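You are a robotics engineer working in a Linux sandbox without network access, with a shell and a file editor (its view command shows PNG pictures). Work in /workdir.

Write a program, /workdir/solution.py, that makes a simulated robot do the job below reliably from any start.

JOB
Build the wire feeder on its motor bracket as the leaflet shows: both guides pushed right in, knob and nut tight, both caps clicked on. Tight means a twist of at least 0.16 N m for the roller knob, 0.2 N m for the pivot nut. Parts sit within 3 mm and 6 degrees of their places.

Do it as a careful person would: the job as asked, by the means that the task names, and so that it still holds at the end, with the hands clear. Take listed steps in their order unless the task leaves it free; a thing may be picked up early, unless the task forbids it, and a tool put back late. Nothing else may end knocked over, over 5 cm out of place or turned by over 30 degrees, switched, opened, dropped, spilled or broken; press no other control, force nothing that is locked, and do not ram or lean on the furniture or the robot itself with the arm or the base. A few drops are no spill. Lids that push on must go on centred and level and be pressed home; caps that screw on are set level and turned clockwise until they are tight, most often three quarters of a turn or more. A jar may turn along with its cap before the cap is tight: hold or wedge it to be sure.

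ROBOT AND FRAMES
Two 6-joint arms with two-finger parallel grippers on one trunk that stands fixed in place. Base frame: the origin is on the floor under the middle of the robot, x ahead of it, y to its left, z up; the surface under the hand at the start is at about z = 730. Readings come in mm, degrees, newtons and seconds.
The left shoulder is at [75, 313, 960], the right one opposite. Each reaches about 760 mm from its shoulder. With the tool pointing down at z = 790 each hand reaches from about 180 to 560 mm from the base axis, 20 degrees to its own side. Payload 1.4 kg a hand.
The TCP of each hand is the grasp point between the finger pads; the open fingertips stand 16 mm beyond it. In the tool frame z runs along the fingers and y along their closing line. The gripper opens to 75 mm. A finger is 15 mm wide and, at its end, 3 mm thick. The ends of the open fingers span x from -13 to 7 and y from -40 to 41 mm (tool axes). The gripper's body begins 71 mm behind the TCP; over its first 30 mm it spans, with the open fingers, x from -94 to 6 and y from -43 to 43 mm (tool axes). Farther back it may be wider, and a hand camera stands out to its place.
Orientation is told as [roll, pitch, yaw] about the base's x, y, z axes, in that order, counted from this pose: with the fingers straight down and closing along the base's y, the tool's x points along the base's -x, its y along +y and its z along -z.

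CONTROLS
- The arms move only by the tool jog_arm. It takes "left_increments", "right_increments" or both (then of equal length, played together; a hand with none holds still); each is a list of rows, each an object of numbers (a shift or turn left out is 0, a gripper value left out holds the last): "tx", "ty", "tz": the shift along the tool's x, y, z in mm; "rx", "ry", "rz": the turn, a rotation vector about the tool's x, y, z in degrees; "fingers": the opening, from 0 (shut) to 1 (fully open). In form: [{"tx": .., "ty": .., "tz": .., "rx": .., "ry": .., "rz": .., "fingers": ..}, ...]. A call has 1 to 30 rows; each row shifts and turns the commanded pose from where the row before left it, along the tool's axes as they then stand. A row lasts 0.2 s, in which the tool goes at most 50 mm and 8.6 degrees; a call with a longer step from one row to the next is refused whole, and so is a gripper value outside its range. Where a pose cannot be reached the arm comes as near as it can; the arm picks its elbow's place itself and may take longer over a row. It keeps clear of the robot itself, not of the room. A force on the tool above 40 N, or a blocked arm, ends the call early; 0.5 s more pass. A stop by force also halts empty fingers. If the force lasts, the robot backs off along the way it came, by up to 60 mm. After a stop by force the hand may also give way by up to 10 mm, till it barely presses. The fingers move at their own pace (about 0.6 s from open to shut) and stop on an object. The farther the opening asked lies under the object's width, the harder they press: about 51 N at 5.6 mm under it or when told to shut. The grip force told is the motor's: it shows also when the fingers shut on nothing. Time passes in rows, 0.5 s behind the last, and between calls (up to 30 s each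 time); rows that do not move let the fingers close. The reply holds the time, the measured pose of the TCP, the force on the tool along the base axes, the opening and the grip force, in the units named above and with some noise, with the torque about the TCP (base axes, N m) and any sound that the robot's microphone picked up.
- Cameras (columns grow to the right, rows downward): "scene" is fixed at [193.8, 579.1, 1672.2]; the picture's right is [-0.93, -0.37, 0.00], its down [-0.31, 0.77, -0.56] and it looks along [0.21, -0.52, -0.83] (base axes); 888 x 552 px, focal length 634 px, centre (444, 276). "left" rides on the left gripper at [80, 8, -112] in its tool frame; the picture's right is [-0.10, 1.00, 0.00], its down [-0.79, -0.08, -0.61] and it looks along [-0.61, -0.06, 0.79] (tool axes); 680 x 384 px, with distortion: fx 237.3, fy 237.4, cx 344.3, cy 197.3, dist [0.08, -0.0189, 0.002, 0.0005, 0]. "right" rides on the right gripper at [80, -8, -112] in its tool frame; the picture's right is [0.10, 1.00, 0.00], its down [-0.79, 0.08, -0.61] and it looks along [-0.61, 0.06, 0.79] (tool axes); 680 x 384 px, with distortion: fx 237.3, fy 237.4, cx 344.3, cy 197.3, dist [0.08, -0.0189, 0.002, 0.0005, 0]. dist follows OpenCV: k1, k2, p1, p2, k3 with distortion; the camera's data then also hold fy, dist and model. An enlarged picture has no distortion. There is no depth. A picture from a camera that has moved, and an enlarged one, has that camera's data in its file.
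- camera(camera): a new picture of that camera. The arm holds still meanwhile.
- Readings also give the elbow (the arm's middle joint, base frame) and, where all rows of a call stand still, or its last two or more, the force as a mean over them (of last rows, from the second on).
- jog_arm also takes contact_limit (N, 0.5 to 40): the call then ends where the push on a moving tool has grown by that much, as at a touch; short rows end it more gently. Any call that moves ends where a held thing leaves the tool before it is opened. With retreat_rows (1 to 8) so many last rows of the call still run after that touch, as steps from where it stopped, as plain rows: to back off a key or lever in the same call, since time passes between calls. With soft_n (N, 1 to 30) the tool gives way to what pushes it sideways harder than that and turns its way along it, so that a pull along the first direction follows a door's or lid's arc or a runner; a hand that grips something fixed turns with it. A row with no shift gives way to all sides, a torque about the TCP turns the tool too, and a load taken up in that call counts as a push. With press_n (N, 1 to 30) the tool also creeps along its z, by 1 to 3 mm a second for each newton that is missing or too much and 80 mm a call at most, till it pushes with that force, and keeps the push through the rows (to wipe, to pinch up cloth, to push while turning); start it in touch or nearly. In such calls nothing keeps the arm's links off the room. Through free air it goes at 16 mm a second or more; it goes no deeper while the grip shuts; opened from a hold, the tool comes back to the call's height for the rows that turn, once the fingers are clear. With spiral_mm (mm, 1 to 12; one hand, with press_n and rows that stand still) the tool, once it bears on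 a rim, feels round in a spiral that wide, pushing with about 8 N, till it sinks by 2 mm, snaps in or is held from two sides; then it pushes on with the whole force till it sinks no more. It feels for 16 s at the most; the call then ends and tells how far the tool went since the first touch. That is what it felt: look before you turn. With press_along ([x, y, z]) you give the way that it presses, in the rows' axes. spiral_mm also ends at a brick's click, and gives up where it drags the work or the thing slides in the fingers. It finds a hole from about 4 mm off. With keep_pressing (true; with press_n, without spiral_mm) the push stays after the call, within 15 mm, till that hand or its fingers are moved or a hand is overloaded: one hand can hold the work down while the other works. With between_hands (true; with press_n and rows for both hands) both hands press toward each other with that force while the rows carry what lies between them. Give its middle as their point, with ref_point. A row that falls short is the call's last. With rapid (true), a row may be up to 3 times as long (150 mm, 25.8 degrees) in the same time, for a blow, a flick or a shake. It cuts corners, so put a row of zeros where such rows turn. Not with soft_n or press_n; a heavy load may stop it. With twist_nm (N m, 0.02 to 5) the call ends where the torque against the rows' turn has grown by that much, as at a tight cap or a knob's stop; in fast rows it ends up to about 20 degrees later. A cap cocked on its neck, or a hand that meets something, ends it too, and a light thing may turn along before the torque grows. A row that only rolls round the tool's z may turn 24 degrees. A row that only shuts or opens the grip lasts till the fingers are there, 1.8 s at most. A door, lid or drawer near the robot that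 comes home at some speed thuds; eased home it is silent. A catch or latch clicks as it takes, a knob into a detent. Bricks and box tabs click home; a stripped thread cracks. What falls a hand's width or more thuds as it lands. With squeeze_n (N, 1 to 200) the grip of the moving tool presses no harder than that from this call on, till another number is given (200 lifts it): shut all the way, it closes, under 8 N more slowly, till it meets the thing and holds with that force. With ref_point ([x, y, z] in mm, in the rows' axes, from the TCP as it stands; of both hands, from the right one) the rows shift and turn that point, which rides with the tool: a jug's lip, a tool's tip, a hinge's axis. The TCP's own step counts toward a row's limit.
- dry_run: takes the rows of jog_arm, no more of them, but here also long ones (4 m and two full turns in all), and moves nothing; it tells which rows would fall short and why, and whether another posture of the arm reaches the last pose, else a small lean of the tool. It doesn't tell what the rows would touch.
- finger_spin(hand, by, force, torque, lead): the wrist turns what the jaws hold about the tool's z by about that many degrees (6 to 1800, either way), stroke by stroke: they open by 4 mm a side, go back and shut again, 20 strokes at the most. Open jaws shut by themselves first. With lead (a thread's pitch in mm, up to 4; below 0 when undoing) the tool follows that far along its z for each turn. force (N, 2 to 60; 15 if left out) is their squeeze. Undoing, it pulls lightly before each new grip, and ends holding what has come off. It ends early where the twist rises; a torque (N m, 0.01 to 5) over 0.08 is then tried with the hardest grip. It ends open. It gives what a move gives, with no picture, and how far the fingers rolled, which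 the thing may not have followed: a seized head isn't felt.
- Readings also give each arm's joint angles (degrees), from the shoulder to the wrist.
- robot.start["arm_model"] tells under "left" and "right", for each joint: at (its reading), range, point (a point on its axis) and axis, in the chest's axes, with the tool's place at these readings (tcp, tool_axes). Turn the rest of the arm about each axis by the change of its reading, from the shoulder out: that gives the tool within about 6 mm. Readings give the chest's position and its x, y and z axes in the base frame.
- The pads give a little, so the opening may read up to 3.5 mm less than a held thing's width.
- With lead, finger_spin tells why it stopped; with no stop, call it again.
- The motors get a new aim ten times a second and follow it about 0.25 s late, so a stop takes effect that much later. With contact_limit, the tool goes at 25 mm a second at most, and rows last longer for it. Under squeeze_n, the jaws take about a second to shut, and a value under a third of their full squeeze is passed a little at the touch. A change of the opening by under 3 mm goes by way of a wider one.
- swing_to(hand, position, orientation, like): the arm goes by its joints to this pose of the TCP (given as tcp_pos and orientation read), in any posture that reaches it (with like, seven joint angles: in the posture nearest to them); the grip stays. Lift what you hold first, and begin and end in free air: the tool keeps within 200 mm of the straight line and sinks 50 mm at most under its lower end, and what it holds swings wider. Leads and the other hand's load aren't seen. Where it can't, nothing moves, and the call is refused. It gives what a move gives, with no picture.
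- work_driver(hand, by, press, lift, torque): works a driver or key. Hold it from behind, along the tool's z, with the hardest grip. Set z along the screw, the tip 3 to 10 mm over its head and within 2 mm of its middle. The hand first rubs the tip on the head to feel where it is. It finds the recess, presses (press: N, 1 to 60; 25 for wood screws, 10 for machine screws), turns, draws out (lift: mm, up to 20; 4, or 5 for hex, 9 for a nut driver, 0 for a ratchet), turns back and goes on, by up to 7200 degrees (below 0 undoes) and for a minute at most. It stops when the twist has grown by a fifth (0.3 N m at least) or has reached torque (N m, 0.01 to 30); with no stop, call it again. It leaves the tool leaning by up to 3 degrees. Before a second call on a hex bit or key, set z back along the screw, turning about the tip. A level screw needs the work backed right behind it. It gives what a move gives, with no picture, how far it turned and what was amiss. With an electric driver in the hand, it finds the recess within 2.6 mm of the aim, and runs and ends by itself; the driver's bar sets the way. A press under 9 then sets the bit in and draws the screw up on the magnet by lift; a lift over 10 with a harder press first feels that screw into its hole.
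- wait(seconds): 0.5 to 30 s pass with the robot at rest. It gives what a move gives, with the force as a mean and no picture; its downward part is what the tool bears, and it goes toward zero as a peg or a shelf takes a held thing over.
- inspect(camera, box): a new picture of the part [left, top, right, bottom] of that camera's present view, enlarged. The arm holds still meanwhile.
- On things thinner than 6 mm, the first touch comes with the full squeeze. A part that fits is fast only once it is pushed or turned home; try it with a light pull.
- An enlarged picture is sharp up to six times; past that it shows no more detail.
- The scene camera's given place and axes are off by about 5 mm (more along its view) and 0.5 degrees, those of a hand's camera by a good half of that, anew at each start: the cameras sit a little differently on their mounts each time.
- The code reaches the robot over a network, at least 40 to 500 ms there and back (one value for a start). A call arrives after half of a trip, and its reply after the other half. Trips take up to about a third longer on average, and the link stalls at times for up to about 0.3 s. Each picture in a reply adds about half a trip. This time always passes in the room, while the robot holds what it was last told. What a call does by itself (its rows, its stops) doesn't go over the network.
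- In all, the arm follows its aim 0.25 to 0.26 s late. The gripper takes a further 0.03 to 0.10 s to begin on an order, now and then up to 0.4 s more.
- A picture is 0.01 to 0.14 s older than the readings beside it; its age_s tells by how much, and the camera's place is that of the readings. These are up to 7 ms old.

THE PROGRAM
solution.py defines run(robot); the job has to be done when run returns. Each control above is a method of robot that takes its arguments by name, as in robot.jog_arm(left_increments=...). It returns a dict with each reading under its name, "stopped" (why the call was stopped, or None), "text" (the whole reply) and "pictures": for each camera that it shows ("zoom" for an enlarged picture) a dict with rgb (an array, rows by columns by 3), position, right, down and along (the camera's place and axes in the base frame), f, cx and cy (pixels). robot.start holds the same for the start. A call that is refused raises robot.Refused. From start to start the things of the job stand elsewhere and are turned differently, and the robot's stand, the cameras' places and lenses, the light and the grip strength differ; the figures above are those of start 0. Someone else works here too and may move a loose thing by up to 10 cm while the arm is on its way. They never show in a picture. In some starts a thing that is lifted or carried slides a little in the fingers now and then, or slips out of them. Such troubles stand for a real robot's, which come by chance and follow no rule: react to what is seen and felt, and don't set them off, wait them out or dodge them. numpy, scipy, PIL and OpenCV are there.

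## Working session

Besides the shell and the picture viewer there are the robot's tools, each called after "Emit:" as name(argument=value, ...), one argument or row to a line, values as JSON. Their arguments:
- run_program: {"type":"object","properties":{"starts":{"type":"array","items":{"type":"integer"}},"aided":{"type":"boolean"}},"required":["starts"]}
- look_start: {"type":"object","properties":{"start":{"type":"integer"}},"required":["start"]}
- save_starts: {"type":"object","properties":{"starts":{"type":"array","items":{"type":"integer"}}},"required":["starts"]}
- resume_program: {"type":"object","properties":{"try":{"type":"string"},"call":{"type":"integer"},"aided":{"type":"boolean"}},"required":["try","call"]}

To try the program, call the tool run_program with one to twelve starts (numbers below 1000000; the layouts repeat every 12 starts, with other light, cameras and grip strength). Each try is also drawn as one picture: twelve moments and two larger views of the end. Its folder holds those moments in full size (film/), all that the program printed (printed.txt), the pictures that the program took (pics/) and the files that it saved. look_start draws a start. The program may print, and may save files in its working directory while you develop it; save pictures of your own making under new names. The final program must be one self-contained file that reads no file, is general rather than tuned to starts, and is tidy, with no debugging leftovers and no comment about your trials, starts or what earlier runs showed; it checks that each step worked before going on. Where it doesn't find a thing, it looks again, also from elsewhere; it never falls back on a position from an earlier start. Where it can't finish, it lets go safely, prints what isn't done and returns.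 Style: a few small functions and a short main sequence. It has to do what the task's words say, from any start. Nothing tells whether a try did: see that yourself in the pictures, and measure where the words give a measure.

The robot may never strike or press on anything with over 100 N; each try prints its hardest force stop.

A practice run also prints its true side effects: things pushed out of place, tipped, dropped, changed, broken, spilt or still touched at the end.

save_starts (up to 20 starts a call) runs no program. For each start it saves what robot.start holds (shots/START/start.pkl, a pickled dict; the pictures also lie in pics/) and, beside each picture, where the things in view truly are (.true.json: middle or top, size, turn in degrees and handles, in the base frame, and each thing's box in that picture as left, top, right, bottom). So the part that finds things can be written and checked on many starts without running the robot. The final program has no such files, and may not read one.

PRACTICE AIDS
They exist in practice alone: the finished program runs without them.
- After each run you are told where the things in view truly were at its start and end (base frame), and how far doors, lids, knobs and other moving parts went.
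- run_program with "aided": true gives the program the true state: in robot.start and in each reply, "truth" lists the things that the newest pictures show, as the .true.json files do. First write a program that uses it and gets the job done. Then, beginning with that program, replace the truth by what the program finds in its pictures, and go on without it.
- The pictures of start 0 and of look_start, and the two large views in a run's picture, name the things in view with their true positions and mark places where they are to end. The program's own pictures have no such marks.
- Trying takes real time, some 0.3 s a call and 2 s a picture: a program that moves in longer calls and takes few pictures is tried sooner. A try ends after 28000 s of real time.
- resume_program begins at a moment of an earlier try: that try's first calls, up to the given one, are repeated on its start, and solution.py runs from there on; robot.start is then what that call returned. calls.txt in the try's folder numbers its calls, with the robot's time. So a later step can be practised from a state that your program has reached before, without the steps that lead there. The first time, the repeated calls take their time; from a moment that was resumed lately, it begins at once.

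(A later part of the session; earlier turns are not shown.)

```bash
cd /workdir; sed -n 1,620p solution.py
```

```text
"""Builds the wire feeder on its motor bracket, in the leaflet's order.

The joint readings are only good to some millimetres and degrees, so all fine work is done relative to the
hand cameras: simple shape models of the bracket and of the parts are fitted to the edges in their pictures.
Poses are 4 x 4 matrices; units are mm, degrees, newtons and seconds.
"""
import functools
import itertools
import re
from dataclasses import dataclass, field

import cv2
import numpy as np
from numpy.lib.stride_tricks import sliding_window_view
from numpy.linalg import inv, norm
from scipy import ndimage
from scipy.optimize import least_squares
from scipy.spatial import ConvexHull, KDTree
from scipy.spatial.transform import Rotation

X, Y, Z = np.eye(3)
HERE = np.eye(4)
TABLE = 730.0


class Trouble(Exception):
    """A step did not work out; the message says how."""


# ---------------------------------------------------------------------------------------------- poses

def shift(*offset):
    pose = np.eye(4)
    pose[:3, 3] = np.ravel(offset)
    return pose


def turn(axis, angle=1.0):
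    pose = np.eye(4)
    pose[:3, :3] = cv2.Rodrigues(np.radians(angle) * np.asarray(axis, float))[0]
    return pose


def from_step(step):
    return shift(step[:3]) @ turn(step[3:])


def to_step(pose):
    return np.r_[pose[:3, 3], Rotation.from_matrix(pose[:3, :3]).as_rotvec(degrees=True)]


def carry(pose, points):
    return np.asarray(points) @ pose[:3, :3].T + pose[:3, 3]


def placed(poses, points):
    """The points as each of many poses carries them."""
    return points @ np.swapaxes(poses[..., :3, :3], -1, -2) + poses[..., None, :3, 3]


def unit(vector):
    return vector / np.maximum(norm(vector, axis=-1, keepdims=True), 1e-12)


def angle_between(a, b):
    return np.degrees(np.arctan2(norm(np.cross(a, b)), np.dot(a, b)))


def about(point, rotation):
    return shift(point) @ rotation @ shift(-point)


def aimed(pose, axis, direction):
    """The pose, turned on the spot by the least that makes its own `axis` point along `direction`."""
    now = pose[:3, :3] @ axis
    swing = turn(unit(np.cross(now, direction)), angle_between(now, direction))
    return about(pose[:3, 3], swing) @ pose


def spun(pose, across):
    """The pose, turned about its z so that its y comes nearest to the given direction."""
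    x, y, _ = across @ pose[:3, :3]
    return pose @ turn(Z, np.degrees(np.arctan2(-x, y)))


# ---------------------------------------------------------------------------------------------- shapes

class Shape:
    """Convex solids, and the edges by which a camera knows them.

    An edge sample is a point, its tangent, two normals of which one must face the eye, and one that must not.
    A cone is kept as its frame and end circles, since its outline depends on the view.
    """

    def __init__(self, solids=(), edges=np.zeros((0, 5, 3)), cones=()):
        self.solids, self.edges, self.cones = list(solids), edges, list(cones)

    def __add__(self, other):
        return Shape(self.solids + other.solids, np.vstack([self.edges, other.edges]), self.cones + other.cones)

    def at(self, pose):
        edges = self.edges @ pose[:3, :3].T
        edges[:, 0] += pose[:3, 3]
        back = inv(pose)
        solids = [(carry(pose, corners), planes @ back) for corners, planes in self.solids]
        return Shape(solids, edges, [(pose @ frame, *ends) for frame, *ends in self.cones])

    def plain(self):
        """The same solids without their edges."""
        return Shape(self.solids)

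    def corners(self):
        return np.vstack([solid[0] for solid in self.solids])

    def hides(self, points, eye):
        """Which of the points cannot be seen from the eye."""
        hidden = np.zeros(len(points), bool)
        for _, planes in self.solids:
            start = planes[:, :3] @ points.T + planes[:, 3:] + 0.1
            end = (planes[:, :3] @ eye + planes[:, 3] + 0.1)[:, None]
            crossing = start / (start - end + 1e-9)
            enters = np.where(start > 0, np.where(end > 0, 2, crossing), 0).max(0)
            hidden |= enters < np.where(end > 0, crossing, 1).min(0)
        return hidden

    def distance(self, points, limit):
        """About how far each point is from the shape, up to the limit; below zero inside it."""
        flat = points.reshape(-1, 3)
        nearest = np.full(len(flat), limit, float)
        for corners, planes in self.solids:
            near = np.arange(len(flat))
            for axis in (2, 1, 0):
                along = flat[near, axis]
                near = near[(along > corners[:, axis].min() - limit) & (along < corners[:, axis].max() + limit)]
            nearest[near] = np.minimum(nearest[near], (flat[near] @ planes[:, :3].T + planes[:, 3]).max(1))
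        return nearest.reshape(points.shape[:-1])

    def outline(self, eye):
        """Points and tangents of the edges and rounded outlines that face the eye."""
        facing = np.einsum('nij,nj->in', self.edges[:, 2:], unit(eye - self.edges[:, 0]))
        samples = [self.edges[(facing[:2].max(0) > 0.1) & (facing[2] <= 0.1), :2]]
        for frame, z0, r0, z1, r1 in self.cones:
            x, y, z = (eye - frame[:3, 3]) @ frame[:3, :3]
            graze = (r0 + (r1 - r0) * (z - z0) / (z1 - z0)) / np.hypot(x, y)
            for side in (-1, 1) if abs(graze) < 0.8 else ():
                angle = np.arctan2(y, x) + side * np.arccos(graze)
                out = np.array([np.cos(angle), np.sin(angle), 0])
                samples.append(line(*carry(frame, [r0 * out + z0 * Z, r1 * out + z1 * Z])).edges[:, :2])
        samples = np.vstack(samples)
        return samples[:, 0], samples[:, 1]


def edge(points, tangents, face, other_face, away=0):
    return Shape(edges=np.stack(np.broadcast_arrays(points, tangents, face, other_face, away), 1))


def line(start, end, face=Z, other_face=Z, away=0):
    span = np.subtract(end, start)
    count = int(min(norm(span) * 1.25, 3.1 * norm(span) ** 0.5))
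    return edge(start + np.outer(np.arange(1, count + 1) / (count + 1), span), unit(span), face, other_face, away)


def spokes(count):
    angles = np.arange(count) * 2 * np.pi / count
    return np.c_[np.cos(angles), np.sin(angles), np.zeros(count)]


def ring(z, radius, face=Z, rim=False):
    """A circle round the z axis: a mark on a flat face or, as a rim, that face's outer edge."""
    out = spokes(int(17.1 * radius ** 0.5))
    return edge(radius * out + z * Z, np.cross(Z, out), face, out if rim else face)


def solid(corners):
    corners = np.array(corners, float)
    return Shape([(corners, np.unique(ConvexHull(corners).equations.round(5), axis=0))])


def box(xs, ys, zs):
    corners = np.array(list(itertools.product(xs, ys, zs)), float)
    shape = solid(corners)
    for a, b in itertools.combinations(corners, 2):
        if np.count_nonzero(a - b) == 1:
            shape += line(a, b, *np.diag(np.sign(a - corners.mean(0)))[a == b])
    return shape


def bevelled_box(xs, ys, zs, bevel, dark=False):
    """A box with cut edges; of a dark one only the outline shows."""
    corners = np.array(list(itertools.product(xs, ys, zs)), float)
    outward = np.sign(corners - corners.mean(0))
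    inner = corners - bevel * outward
    shape = solid(np.vstack([inner + bevel * outward * axis for axis in (X, Y, Z)]))
    for a, b in itertools.combinations(range(8), 2):
        faces = np.diag(outward[a])[outward[a] == outward[b]]
        for face in faces if len(faces) == 2 else ():
            cut = unit(faces.sum(0))
            for normals in ((face, face, cut), (cut, cut, face)) if dark else [(face, cut)]:
                shape += line(inner[a] + bevel * face, inner[b] + bevel * face, *normals)
    return shape


def cone(z0, r0, z1, r1, rims=(True, True)):
    shape = solid(np.vstack([r0 * spokes(16) + z0 * Z, r1 * spokes(16) + z1 * Z]))
    for z, radius, face in itertools.compress(((z0, r0, -Z), (z1, r1, Z)), rims):
        shape += ring(z, radius, face, rim=True)
    return shape + Shape(cones=[(HERE, z0, r0, z1, r1)])


def cylinder(z0, z1, radius, rims=(True, True)):
    return cone(z0, radius, z1, radius, rims)


def joined(shapes):
    return sum(shapes, Shape())


# ---------------------------------------------------------------------------------------------- the things

SHAFT, PIVOT, LEVER_POST = shift(0, -36, 0), shift(-45, 16, 0), shift(47, -46, 0)
WOOD, GREEN, GREY, YELLOW, RED, BLUE, DARK, HIDDEN = range(8)
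BEARING_PIN = shift(45, -23, 0)
NO_RIM, LOWER_RIM, UPPER_RIM = (False, False), (True, False), (False, True)


def plates_shape():
    """The dark body of the bracket; its origin lies on the table under its middle, and x runs from IN to OUT."""
    base = bevelled_box((-85, 85), (-80, 80), (0, 3.5), 0.5, dark=True)
    base += joined(ring(4, 3.33).at(shift(x, y, 0)) for x in (-74, 74) for y in (-68, 68))
    stand = box((-28, 28), (-64, -8), (4, 58)) + box((-55, 57), (59, 63), (4, 58)) + box((-57, 57), (-62, 62), (46, 58))
    plate = bevelled_box((-59.93, 59.93), (-64.93, 64.93), (58, 65.8), 1.63, dark=True)
    plate += joined(ring(66, 3.87).at(shift(x, y, 0)) for x, y in ((-24, -54), (24, -54), (-20, 52), (20, 52)))
    stops = box((-15, 20), (25, 29), (65, 74)) + box((37, 57), (46, 54), (65, 80))
    return base + stand.plain() + plate + stops.plain()


def fittings_shape():
    """The guide blocks and the posts on the bracket."""
    block = box((43.9, 60.1), (-9.06, 9.06), (63, 85))
    block += (ring(43.9, 4.35, -Z) + ring(60.1, 4.35)).at(shift(0, 0, 78) @ turn(Y, 90))
    blocks = joined(block.at(shift(0, -20, 0) @ turn(Z, angle)) for angle in (0, 180))
    shaft = cylinder(66, 71, 7.95, UPPER_RIM) + cylinder(72, 81.6, 4.9, UPPER_RIM) + cylinder(82, 93.5, 3).plain()
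    pivot = cylinder(66, 79, 3.9, NO_RIM) + cylinder(79, 89.5, 3).plain()
    post = cylinder(66, 85.1, 6.95) + cone(85.1, 6.95, 86.1, 6.1, UPPER_RIM)
    post += cylinder(86, 100.85, 2.9, UPPER_RIM) + cone(100.85, 2.9, 102.1, 1.9, UPPER_RIM)
    return blocks + shaft.at(SHAFT) + pivot.at(PIVOT) + post.at(LEVER_POST)


def underside(*circles):
    return joined(ring(z, radius, -Z) for z, radius in circles)


def guide_shape():
    head = cone(0.1, 6.5, 0.8, 6.95, LOWER_RIM) + cylinder(0.8, 15.55, 6.95) + cone(15.55, 6.95, 16.2, 6.35, UPPER_RIM)
    return head + ring(16.2, 2.9) + cylinder(-29.9, 0.1, 4, NO_RIM) + cone(-38, 1.75, -29.9, 4, LOWER_RIM)


def roller_shape():
    body = cylinder(0.75, 11.25, 15) + cone(11.25, 15, 12, 14.4, UPPER_RIM) + ring(12, 5.96)
    groove = ring(4.6, 15, rim=True) + ring(6.5, 15, rim=True)
    return body + groove + cone(0, 14.4, 0.75, 15, NO_RIM)


def knob_shape():
    top = cylinder(14, 16.1, 12.7) + cone(16.1, 12.7, 17, 12, UPPER_RIM)
    return underside((0, 3.9), (5.1, 12.7)) + cylinder(0, 5.5, 8, LOWER_RIM) + cylinder(5.5, 13.3, 13.5) + top


def arm_shape():
    hub = cylinder(0, 14, 9) + ring(14, 4.7) + underside((0, 4.7))
    bar = bevelled_box((5, 102), (-7, 7), (0, 13.9), 1.5) + bevelled_box((34, 56), (-31.6, -5), (0, 7), 1.5)
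    pin = cylinder(7, 23.7, 4, UPPER_RIM) + cone(23.7, 4, 25, 2.77, UPPER_RIM)
    fork = bevelled_box((82, 102), (-7.1, 7.1), (13.9, 21), 1)
    fork += joined(bevelled_box(prong, (-7.1, 7.1), (21, 29.1), 1) for prong in ((82, 88.4), (96, 102)))
    return hub + bar + pin.at(BEARING_PIN) + fork


def nut_shape():
    top = cone(14.2, 12.5, 15, 11.9, UPPER_RIM) + ring(15, 3.94)
    return underside((0, 3.9), (5, 11.8)) + cylinder(0, 5, 7, LOWER_RIM) + cylinder(5, 14.2, 12.5) + top


def bearing_shape():
    rings = ((9, 11.05), (8.4, 10.45), (8.4, 6.5), (9, 6), (9, 4.9), (8.4, 4.38))
    face = ring(9, 12.38, rim=True) + joined(ring(z, radius) for z, radius in rings)
    body = cone(0, 12.4, 0.53, 13, NO_RIM) + cylinder(0.53, 8.37, 13)
    return body + face + underside(*((9 - z, radius) for z, radius in rings))


def cap_shape(bore):
    groove = ring(8.23, 7.19, rim=True) + ring(9.63, 7.19, rim=True)
    mouth = underside((-0.8, 6.7), (-0.8, bore + 0.5), (0, bore))
    return mouth + cylinder(0, 11, 7.19) + groove + cone(11, 7.19, 12, 6.43, UPPER_RIM)


def lever_shape():
    """The tension lever; its origin lies under its eye, and its rod runs along x."""
    face = ring(8, 6.9, rim=True) + ring(8, 3.93) + ring(7.2, 3.34)
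    eye = cylinder(0.1, 7.1, 7.45) + face + underside((0, 3.93))
    rod = cylinder(6, 72, 2.35, NO_RIM) + cylinder(72, 73.2, 6.95) + cylinder(73.2, 81.4, 5.8).plain()
    knob = cone(81.4, 9.1, 82.25, 9.97, LOWER_RIM) + cylinder(82.25, 110.8, 9.97)
    return eye + (rod + knob).at(shift(0, 0, 4) @ turn(Y, 90))


class Hold:
    """A round or flat-sided stretch of a part, along the z of a frame, where the pads may take it."""

    def __init__(self, width, start, end, frame=HERE, flat=False):
        self.width, self.ends, self.frame, self.flat = width, np.outer([start, end], Z), frame, flat
        self.middle = carry(frame, self.ends.mean(0))


@dataclass(eq=False)
class Part:
    """A part, which goes onto its seat along its own -z."""
    name: str
    shape: Shape
    colour: int
    seat: np.ndarray            # its place on the bracket
    travel: float               # from the first touch to the seat
    holds: list                 # it is put on by the first; a second serves to lay it down better
    clicks: bool = False        # it snaps on
    round: bool = True          # its turn about z does not matter
    play: float = 9.0           # or else how far that turn may be off when it is put on
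    height: float = 0.0         # given if it fits either way up
    torque: float = 0.0         # given if it screws on
    rides: str = ''             # the part that carries its seat
    clamps: str = ''            # the part that can no longer swing once it is tight
    pose: np.ndarray = None     # where it was last seen or let go
    sure: float = 0.0           # how sure it is that it lies there
    room: float = 12.0          # by how much more than its width the fingers may open there
    fast: bool = False          # it has been felt to be tight, or has clicked
    silent: bool = False        # it made no sound under the hardest press; twice so, it has clicked before
    tried: list = field(default_factory=list)   # hands and tool poses with which it has been gripped, and a weight

    def __post_init__(self):
        middles = [corners.mean(0) for corners, _ in self.shape.solids]
        volumes = [ConvexHull(corners).volume for corners, _ in self.shape.solids]
        self.home, self.hold = self.seat, self.holds[0]
        self.corners = self.shape.corners()
        self.size = np.ptp(self.corners, axis=0).max()
        self.middle = np.average(middles, 0, volumes)
        self.mark = middles[np.argmax(volumes)] if self.colour == RED else self.middle

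    @property
    def width(self):
        return self.hold.width


def leaflet():
    """The parts in the order in which they go on."""
    arm, lever = PIVOT @ shift(0, 0, 66) @ turn(Z, 0.5), LEVER_POST @ shift(0, 0, 86) @ turn(Z, 90)
< truncated lines 353-359 >
...(), GREY, SHAFT @ shift(0, 0, 84), 10, [Hold(27, 5, 14)], torque=0.16),
        Part('pressure arm', arm_shape(), GREY, arm, 24, [Hold(18.8, 1, 13), tab], round=False),
        Part('pivot nut', nut_shape(), YELLOW, PIVOT @ shift(0, 0, 80), 10, [Hold(25, 5, 14)], torque=0.2,
             clamps='pressure arm'),
        Part('pressure bearing', bearing_shape(), RED, arm @ BEARING_PIN @ shift(0, 0, 7), 18, [Hold(26, 0.5, 8.5)],
             height=9, rides='pressure arm'),
        Part('bearing cap', cap_shape(4.2), GREY, arm @ BEARING_PIN @ shift(0, 0, 17), 8, [Hold(14, 1, 11)],
             clicks=True, rides='pressure arm'),
        Part('tension lever', lever_shape(), RED, lever, 16, [Hold(15, 0.5, 7.5), handle], round=False, play=3.5, height=8),
        Part('lever cap', cap_shape(3.2), YELLOW, LEVER_POST @ shift(0, 0, 95), 7, [Hold(14, 1, 11)], clicks=True),
    ]


def finger_sections(opening):
    """Corners of a finger's cross-sections in the tool's frame, from its tip to its root."""
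    sections = ((16, -5.5, 6.2, 3), (-13, -33, 5.8, 8.5), (-52, -95, 5.8, 26), (-71, -95, 5.8, 26))
    return np.array([[(x, opening / 2 + y, z) for x in (back, front) for y in (0, thick)]
                     for z, back, front, thick in sections])


def fingers_shape(opening):
    sections = finger_sections(opening)
    fingers = joined(solid(np.vstack(sections[k:k + 2]) * [1, side, 1]) for k in (0, 1) for side in (-1, 1))
    return fingers + solid(list(itertools.product((-94, 6), (-50, 50), (-100, -62))))


def finger_edges(opening):
    """The edges of the fingers that their own camera sees."""
    edges = np.array([[(5, 0, 16), (-5, 0, 16)], [(-6.84, -0.35, 14), (-33.2, 0.91, -14)],
                      [(5.59, 3.27, 14), (5.61, 7.69, -10.9)], [(5.61, 7.69, -10.9), (5.47, 20, -40)],
                      [(6.15, 0, 15.5), (6.15, 2.5, 15.5)]]) + opening / 2 * Y
    return joined(line(*(ends * [1, side, 1]), X, X) for ends in edges for side in (-1, 1))


# ---------------------------------------------------------------------------------------------- edge fitting

class Picture:
    """An enlarged, and so undistorted, picture with the camera's pose and the fingers that cover part of it."""

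    def __init__(self, data, camera, cover):
        self.camera, self.cover = camera, cover
        self.rgb = data['rgb'].astype(np.float32)
        self.focal = data['f']
        self.centre = np.array([data['cx'], data['cy']]) - 0.5
        self.size = np.array(self.rgb.shape[1::-1])

    def project(self, points):
        return points[..., :2] / np.maximum(points[..., 2:], 1.0) * self.focal + self.centre

    def on_level(self, pixel, height):
        """The point at this height that the pixel shows."""
        ray = self.camera[:3, :3] @ [*(pixel - self.centre), self.focal]
        return self.camera[:3, 3] + ray * (height - self.camera[2, 3]) / min(ray[2], -1)

    def scale_on_table(self):
        """Pixels per mm where the middle of the picture meets the table."""
        return max(0.5, self.focal / carry(inv(self.camera), self.on_level(self.size / 2, TABLE))[2])

    def silhouette(self, shape, margin):
        """The pixels that show the shape or come within `margin` mm of it."""
        mask = np.zeros(self.rgb.shape[:2], np.uint8)
        for corners, _ in shape.solids:
            seen = carry(inv(self.camera), corners)
            seen = seen[seen[:, 2] > 5]
            if len(seen):
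                outline = cv2.convexHull(self.project(seen).round().astype(np.int32))
                cv2.fillConvexPoly(mask, outline, 1)
                cv2.polylines(mask, [outline], True, 1, 1 + int(2 * margin * self.focal / seen[:, 2].max()))
        return mask > 0

    def shows(self, pixels, margin=2):
        return np.all((pixels > margin) & (pixels < self.size - 1 - margin), -1)

    def steps_across(self, pixels, normals, reach):
        """Offsets and strengths (0 to 1) of the colour steps on short lines through the pixels."""
        pace = max(1.0, reach / 10)
        offsets = np.arange(-np.ceil(reach / pace) - 2, np.ceil(reach / pace) + 3) * pace
        smooth = cv2.GaussianBlur(self.rgb, (0, 0), 0.8 * pace)
        lines = pixels[:, None] + offsets[:, None] * normals[:, None]
        beside = 1.5 * pace * normals[:, None, ::-1] * [1, -1]
        colours = sum(cv2.remap(smooth, (lines + k * beside).astype(np.float32), None, cv2.INTER_LINEAR,
                                borderMode=cv2.BORDER_REPLICATE) for k in (-1, 0, 1)) / 3
        slope = norm(colours[:, 2:] - colours[:, :-2], axis=2)
        before, here, after = slope[:, :-2], slope[:, 1:-1], slope[:, 2:]
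        strength = np.where((here > before) & (here >= after), np.maximum(here - 5, 0), 0)
        finer = np.clip(0.5 * (after - before) / np.maximum(2 * here - before - after, 1e-6), -1, 1)
        return offsets[2:-2] + finer * pace, strength / (strength + 20)


def visible_edges(shape, pose, picture, cover, most=np.inf):
    """The edge samples that the picture shows, their pixels and normals, and the share of the shape that is in view.

    The pose and the cover are given in the camera's frame.
    """
    eye = inv(pose)[:3, 3]
    points, tangents = shape.outline(eye)
    kept = np.flatnonzero(picture.shows(picture.project(carry(pose, points))))
    stride = 1 + int(len(kept) / most)
    kept = kept[::stride][~cover.hides(carry(pose, points[kept[::stride]]), np.zeros(3))]
    share = stride * len(kept) / len(points)
    kept = kept[~shape.hides(points[kept], eye)]
    pixels = picture.project(carry(pose, points[kept]))
    along = unit(picture.project(carry(pose, points[kept] + 0.1 * tangents[kept])) - pixels)
    return points[kept], pixels, along[:, ::-1] * [1, -1], share


class EdgeSearch:
    """The colour steps that a picture has near each of some edge samples."""

    def __init__(self, picture, samples, pose, reach):
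        self.picture = picture
        self.points, self.pixels, self.normals = samples
        self.scale = picture.focal / carry(pose, self.points)[:, 2:]
        usual = np.median(self.scale)
        offsets, self.strengths = picture.steps_across(self.pixels, self.normals * self.scale / usual, max(3, reach * usual))
        self.offsets = offsets * self.scale / usual

    def match(self, pose, spread):
        """For each sample: how far its likeliest edge lies (mm), its weight, and how a small step moves it."""
        seen = carry(pose, self.points)
        gaps = self.offsets - np.sum((self.picture.project(seen) - self.pixels) * self.normals, 1, keepdims=True)
        likely = self.strengths * np.exp(-0.5 * (gaps / np.maximum(spread * self.scale, 0.6)) ** 2)
        best = np.arange(len(gaps)), likely.argmax(1)
        push = np.c_[self.normals, -np.sum(self.normals * seen[:, :2], 1) / seen[:, 2]]
        push = (push * self.picture.focal / seen[:, 2:] / self.scale) @ pose[:3, :3]
        return (gaps / self.scale)[best], likely[best], np.c_[push, np.radians(np.cross(self.points, push))]


def fit_edges(shape, guess, picture, reach, doubt, cover):
    """Moves a shape onto the picture's edges; returns its pose, how well it fits (0 to 1) and how much it explains.

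    `reach` is how far off the edges may lie, `doubt` how far off the guess may be along and about the shape's
    own axes, and `cover` what else stands before the camera.
    """
    pose = guess
    hold = np.diag(1 / np.square(doubt, dtype=float))
    for span in np.geomspace(reach, 0.6, 2 + int(np.log2(reach / 0.6))):
        *samples, _ = visible_edges(shape, pose, picture, cover)
        if len(samples[0]) < 10:
            return guess, 0.0, 0.0
        search = EdgeSearch(picture, samples, pose, span)
        for spread in span * np.array([0.6, 0.45, 0.35, 0.25]):
            gaps, weights, moves = search.match(pose, spread)
            weighted = moves.T * weights / (4 * spread) ** 2
            strayed = to_step(inv(guess) @ pose)
            pose = pose @ from_step(np.linalg.solve(weighted @ moves + hold, weighted @ gaps - hold @ strayed))
    hits, spots = np.minimum(2 * weights, 1), search.pixels / np.median(search.scale)
    shares = 1 / KDTree(spots).query_ball_point(spots, 0.55, return_length=True)
    return pose, hits.mean(), (shares @ hits) ** 2 / shares.sum()


def edge_maps(picture, shrink, border):
    """How strongly each place of the shrunk picture looks like an edge, for eight directions."""
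    small = cv2.resize(picture.rgb, None, fx=shrink, fy=shrink, interpolation=cv2.INTER_AREA)
    slope = (cv2.Sobel(small, -1, 1, 0) + 1j * cv2.Sobel(small, -1, 0, 1)) / 4
    doubled = np.sum(slope ** 2, 2)
    strength = np.maximum(np.sqrt(np.abs(doubled)) - 5, 0)
    maps = []
    for angle in np.arange(8) * np.pi / 4:
        fitting = strength / (strength + 20) * np.maximum(np.cos(np.angle(doubled) - angle), 0) ** 2
        maps.append(np.pad(cv2.GaussianBlur(cv2.dilate(fitting, np.ones((3, 3))) + fitting, (0, 0), 0.7), border))
    return np.array(maps, np.float32) / 2


def slide_onto_edges(shape, guesses, picture, slack, grain, cover):
    """Slides each guess across the view, by up to `slack`, to where it matches best; the best comes first."""
    shrink = float(np.clip(guesses[0][2, 3] / picture.focal / grain, 0.05, 1))
    span = int(slack / grain) + 1
    windows = sliding_window_view(edge_maps(picture, shrink, span + 1), (2 * span + 1,) * 2, (1, 2))
    scored = []
    for guess in guesses:
        points, pixels, normals, share = visible_edges(shape, guess, picture, cover, most=240)
        if len(points) >= 10:
            ways = np.round(np.arctan2(normals[:, 1], normals[:, 0]) * 8 / np.pi).astype(int) % 8
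            columns, rows = (pixels * shrink).astype(int).T + 1
            _, score, _, best = cv2.minMaxLoc(windows[ways, rows, columns].sum(0) / (len(points) + 5))
            across = (np.array(best) - span) / shrink * carry(guess, points)[:, 2].mean() / picture.focal
            scored.append((score * share ** 0.5, shift(*across, 0) @ guess))
    return [guess for _, guess in sorted(scored, key=lambda entry: -entry[0])]


def best_fit(shape, guesses, picture, slack, doubt, cover=Shape(), grain=0.6, tries=3):
    """The fit near one of the guesses, the likeliest first, that explains the most."""
    to_camera = inv(picture.camera)
    cover, guesses = (cover + picture.cover).at(to_camera), to_camera @ guesses
    starts = slide_onto_edges(shape, guesses, picture, slack, grain, cover)[:tries]
    fits = [fit_edges(shape, start, picture, reach * grain, doubt, cover)
            for start, reach in [*itertools.product(starts, (2, 5)), (guesses[0], 5)]]
    pose, quality, evidence = max(fits, key=lambda fit: fit[2])
    return picture.camera @ pose, quality, evidence


# ---------------------------------------------------------------------------------------------- knowing the parts

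def colour_map(picture, cover=Shape(), plates=Shape()):
    """The colour of each pixel: HIDDEN behind the cover, and DARK where the bracket's plates lie bare.

    The camera's cast is taken from the wood and the boards.
    """
    logs = np.log(cv2.GaussianBlur(picture.rgb, (0, 0), 1.0) + 6)
    tints = logs[..., ::2] - logs[..., 1:2]
    casts = np.vstack([tints[::4, ::4].reshape(-1, 2) - usual for usual in ((0.11, -0.26), (-0.35, -0.155))])
    casts = casts[np.abs(casts).max(1) < 0.13]
    red, blue = np.moveaxis(tints - (np.median(casts, 0) if len(casts) > 1000 else 0), 2, 0)
    light, on_plates = np.exp(logs[..., 1]), picture.silhouette(plates, 3)
    rules = {HIDDEN: picture.silhouette(cover, 1.5) | picture.silhouette(picture.cover, 3),
             BLUE: (blue > 0.28) & (blue - red > 0.68), RED: red > 0.4 + 0.3 * np.maximum(-0.55 - blue, 0),
             YELLOW: blue < -0.5, DARK: on_plates & (light < np.median(np.r_[light[on_plates], 0]) + 45),
             GREEN: red + 0.5 * blue < -0.24, GREY: blue - 0.4 * red > -0.12}
    return np.select(list(rules.values()), list(rules), WOOD).astype(np.uint8)


def blobs(picture, colours, crowding):
    """Colour and place of the patches that may be parts; `crowding` limits that colour round them."""
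    scale = picture.scale_on_table()
    for colour in (BLUE, RED, YELLOW, GREY):
        mask = (colours == colour).astype(np.float32)
        if colour == GREY:
            mask = (cv2.GaussianBlur(mask, (0, 0), 3 * scale) > 0.6) & (cv2.blur(mask, (int(70 * scale),) * 2) < crowding)
        mask = cv2.morphologyEx(mask.astype(np.uint8), cv2.MORPH_CLOSE, np.ones((int(8 * scale),) * 2))
        _, _, stats, middles = cv2.connectedComponentsWithStats(mask)
        for count, middle in zip(stats[1:, cv2.CC_STAT_AREA], middles[1:]):
            place = picture.on_level(middle, TABLE + 14)
            area = count * (carry(inv(picture.camera), place)[2] / picture.focal) ** 2
            if (6 if colour == RED else 25) < area < 4000 and 140 < place[0] < 740 and abs(place[1]) < 600:
                yield colour, place


def resting_turns(part):
    """The ways in which the part can lie on a flat table, but for its turn about the vertical; upright first."""
    hull = ConvexHull(part.corners)
    heights = -(hull.equations[:, :3] @ part.middle + hull.equations[:, 3])
    downs = []
    for height, down in sorted(zip(heights, hull.equations[:, :3]), key=lambda face: face[1][2]):
        steady = np.max(hull.equations @ [*(part.middle + height * down), 1]) < 1e-3 and height < 17
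        down = np.array([np.hypot(*down[:2]), 0, down[2]]) if part.round else down
        needless = part.height and down[2] > 0.1
        if steady and not needless and all(angle_between(down, other) > 20 for other in downs):
            downs.append(down)
    return [aimed(HERE, down + 1e-6 * X, -Z) for down in downs]


def laid(part, rotation, place):
    """The part's pose with this rotation, centred over `place` and with its lowest point level with that."""
    corners = carry(rotation, part.corners)
    return shift(place - corners.min(0) - np.ptp(corners, axis=0) * [0.5, 0.5, 0]) @ rotation


def guesses_at(part, eye, place, floor):
    """The poses in which the part may lie or lean on the floor, if the eye sees its mark in line with the place."""
    leaning = [turn(Y, tilt) for tilt in (22, 45, 158)[:2 if part.height else 3]] if part.size < 40 else []
    for rest in resting_turns(part) + leaning:
        count = 1 + int((12 + 0.35 * part.size) * (np.hypot(*rest[:2, 2]) if part.round else 1))
        for heading in np.arange(count) * 360 / count:
            pose = laid(part, turn(Z, heading) @ rest, floor * Z)
            mark = carry(pose, part.mark)
            yield shift(eye + (place - eye) * (mark[2] - eye[2]) / (place[2] - eye[2]) - mark) @ pose


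def likeness(part, pose, picture, colours):
    """How much more of the part's colour there is inside its outline than just outside (0 to 1)."""
    inside, wider = (picture.silhouette(part.shape.at(pose), margin) & (colours != HIDDEN) for margin in (0, 4))
```

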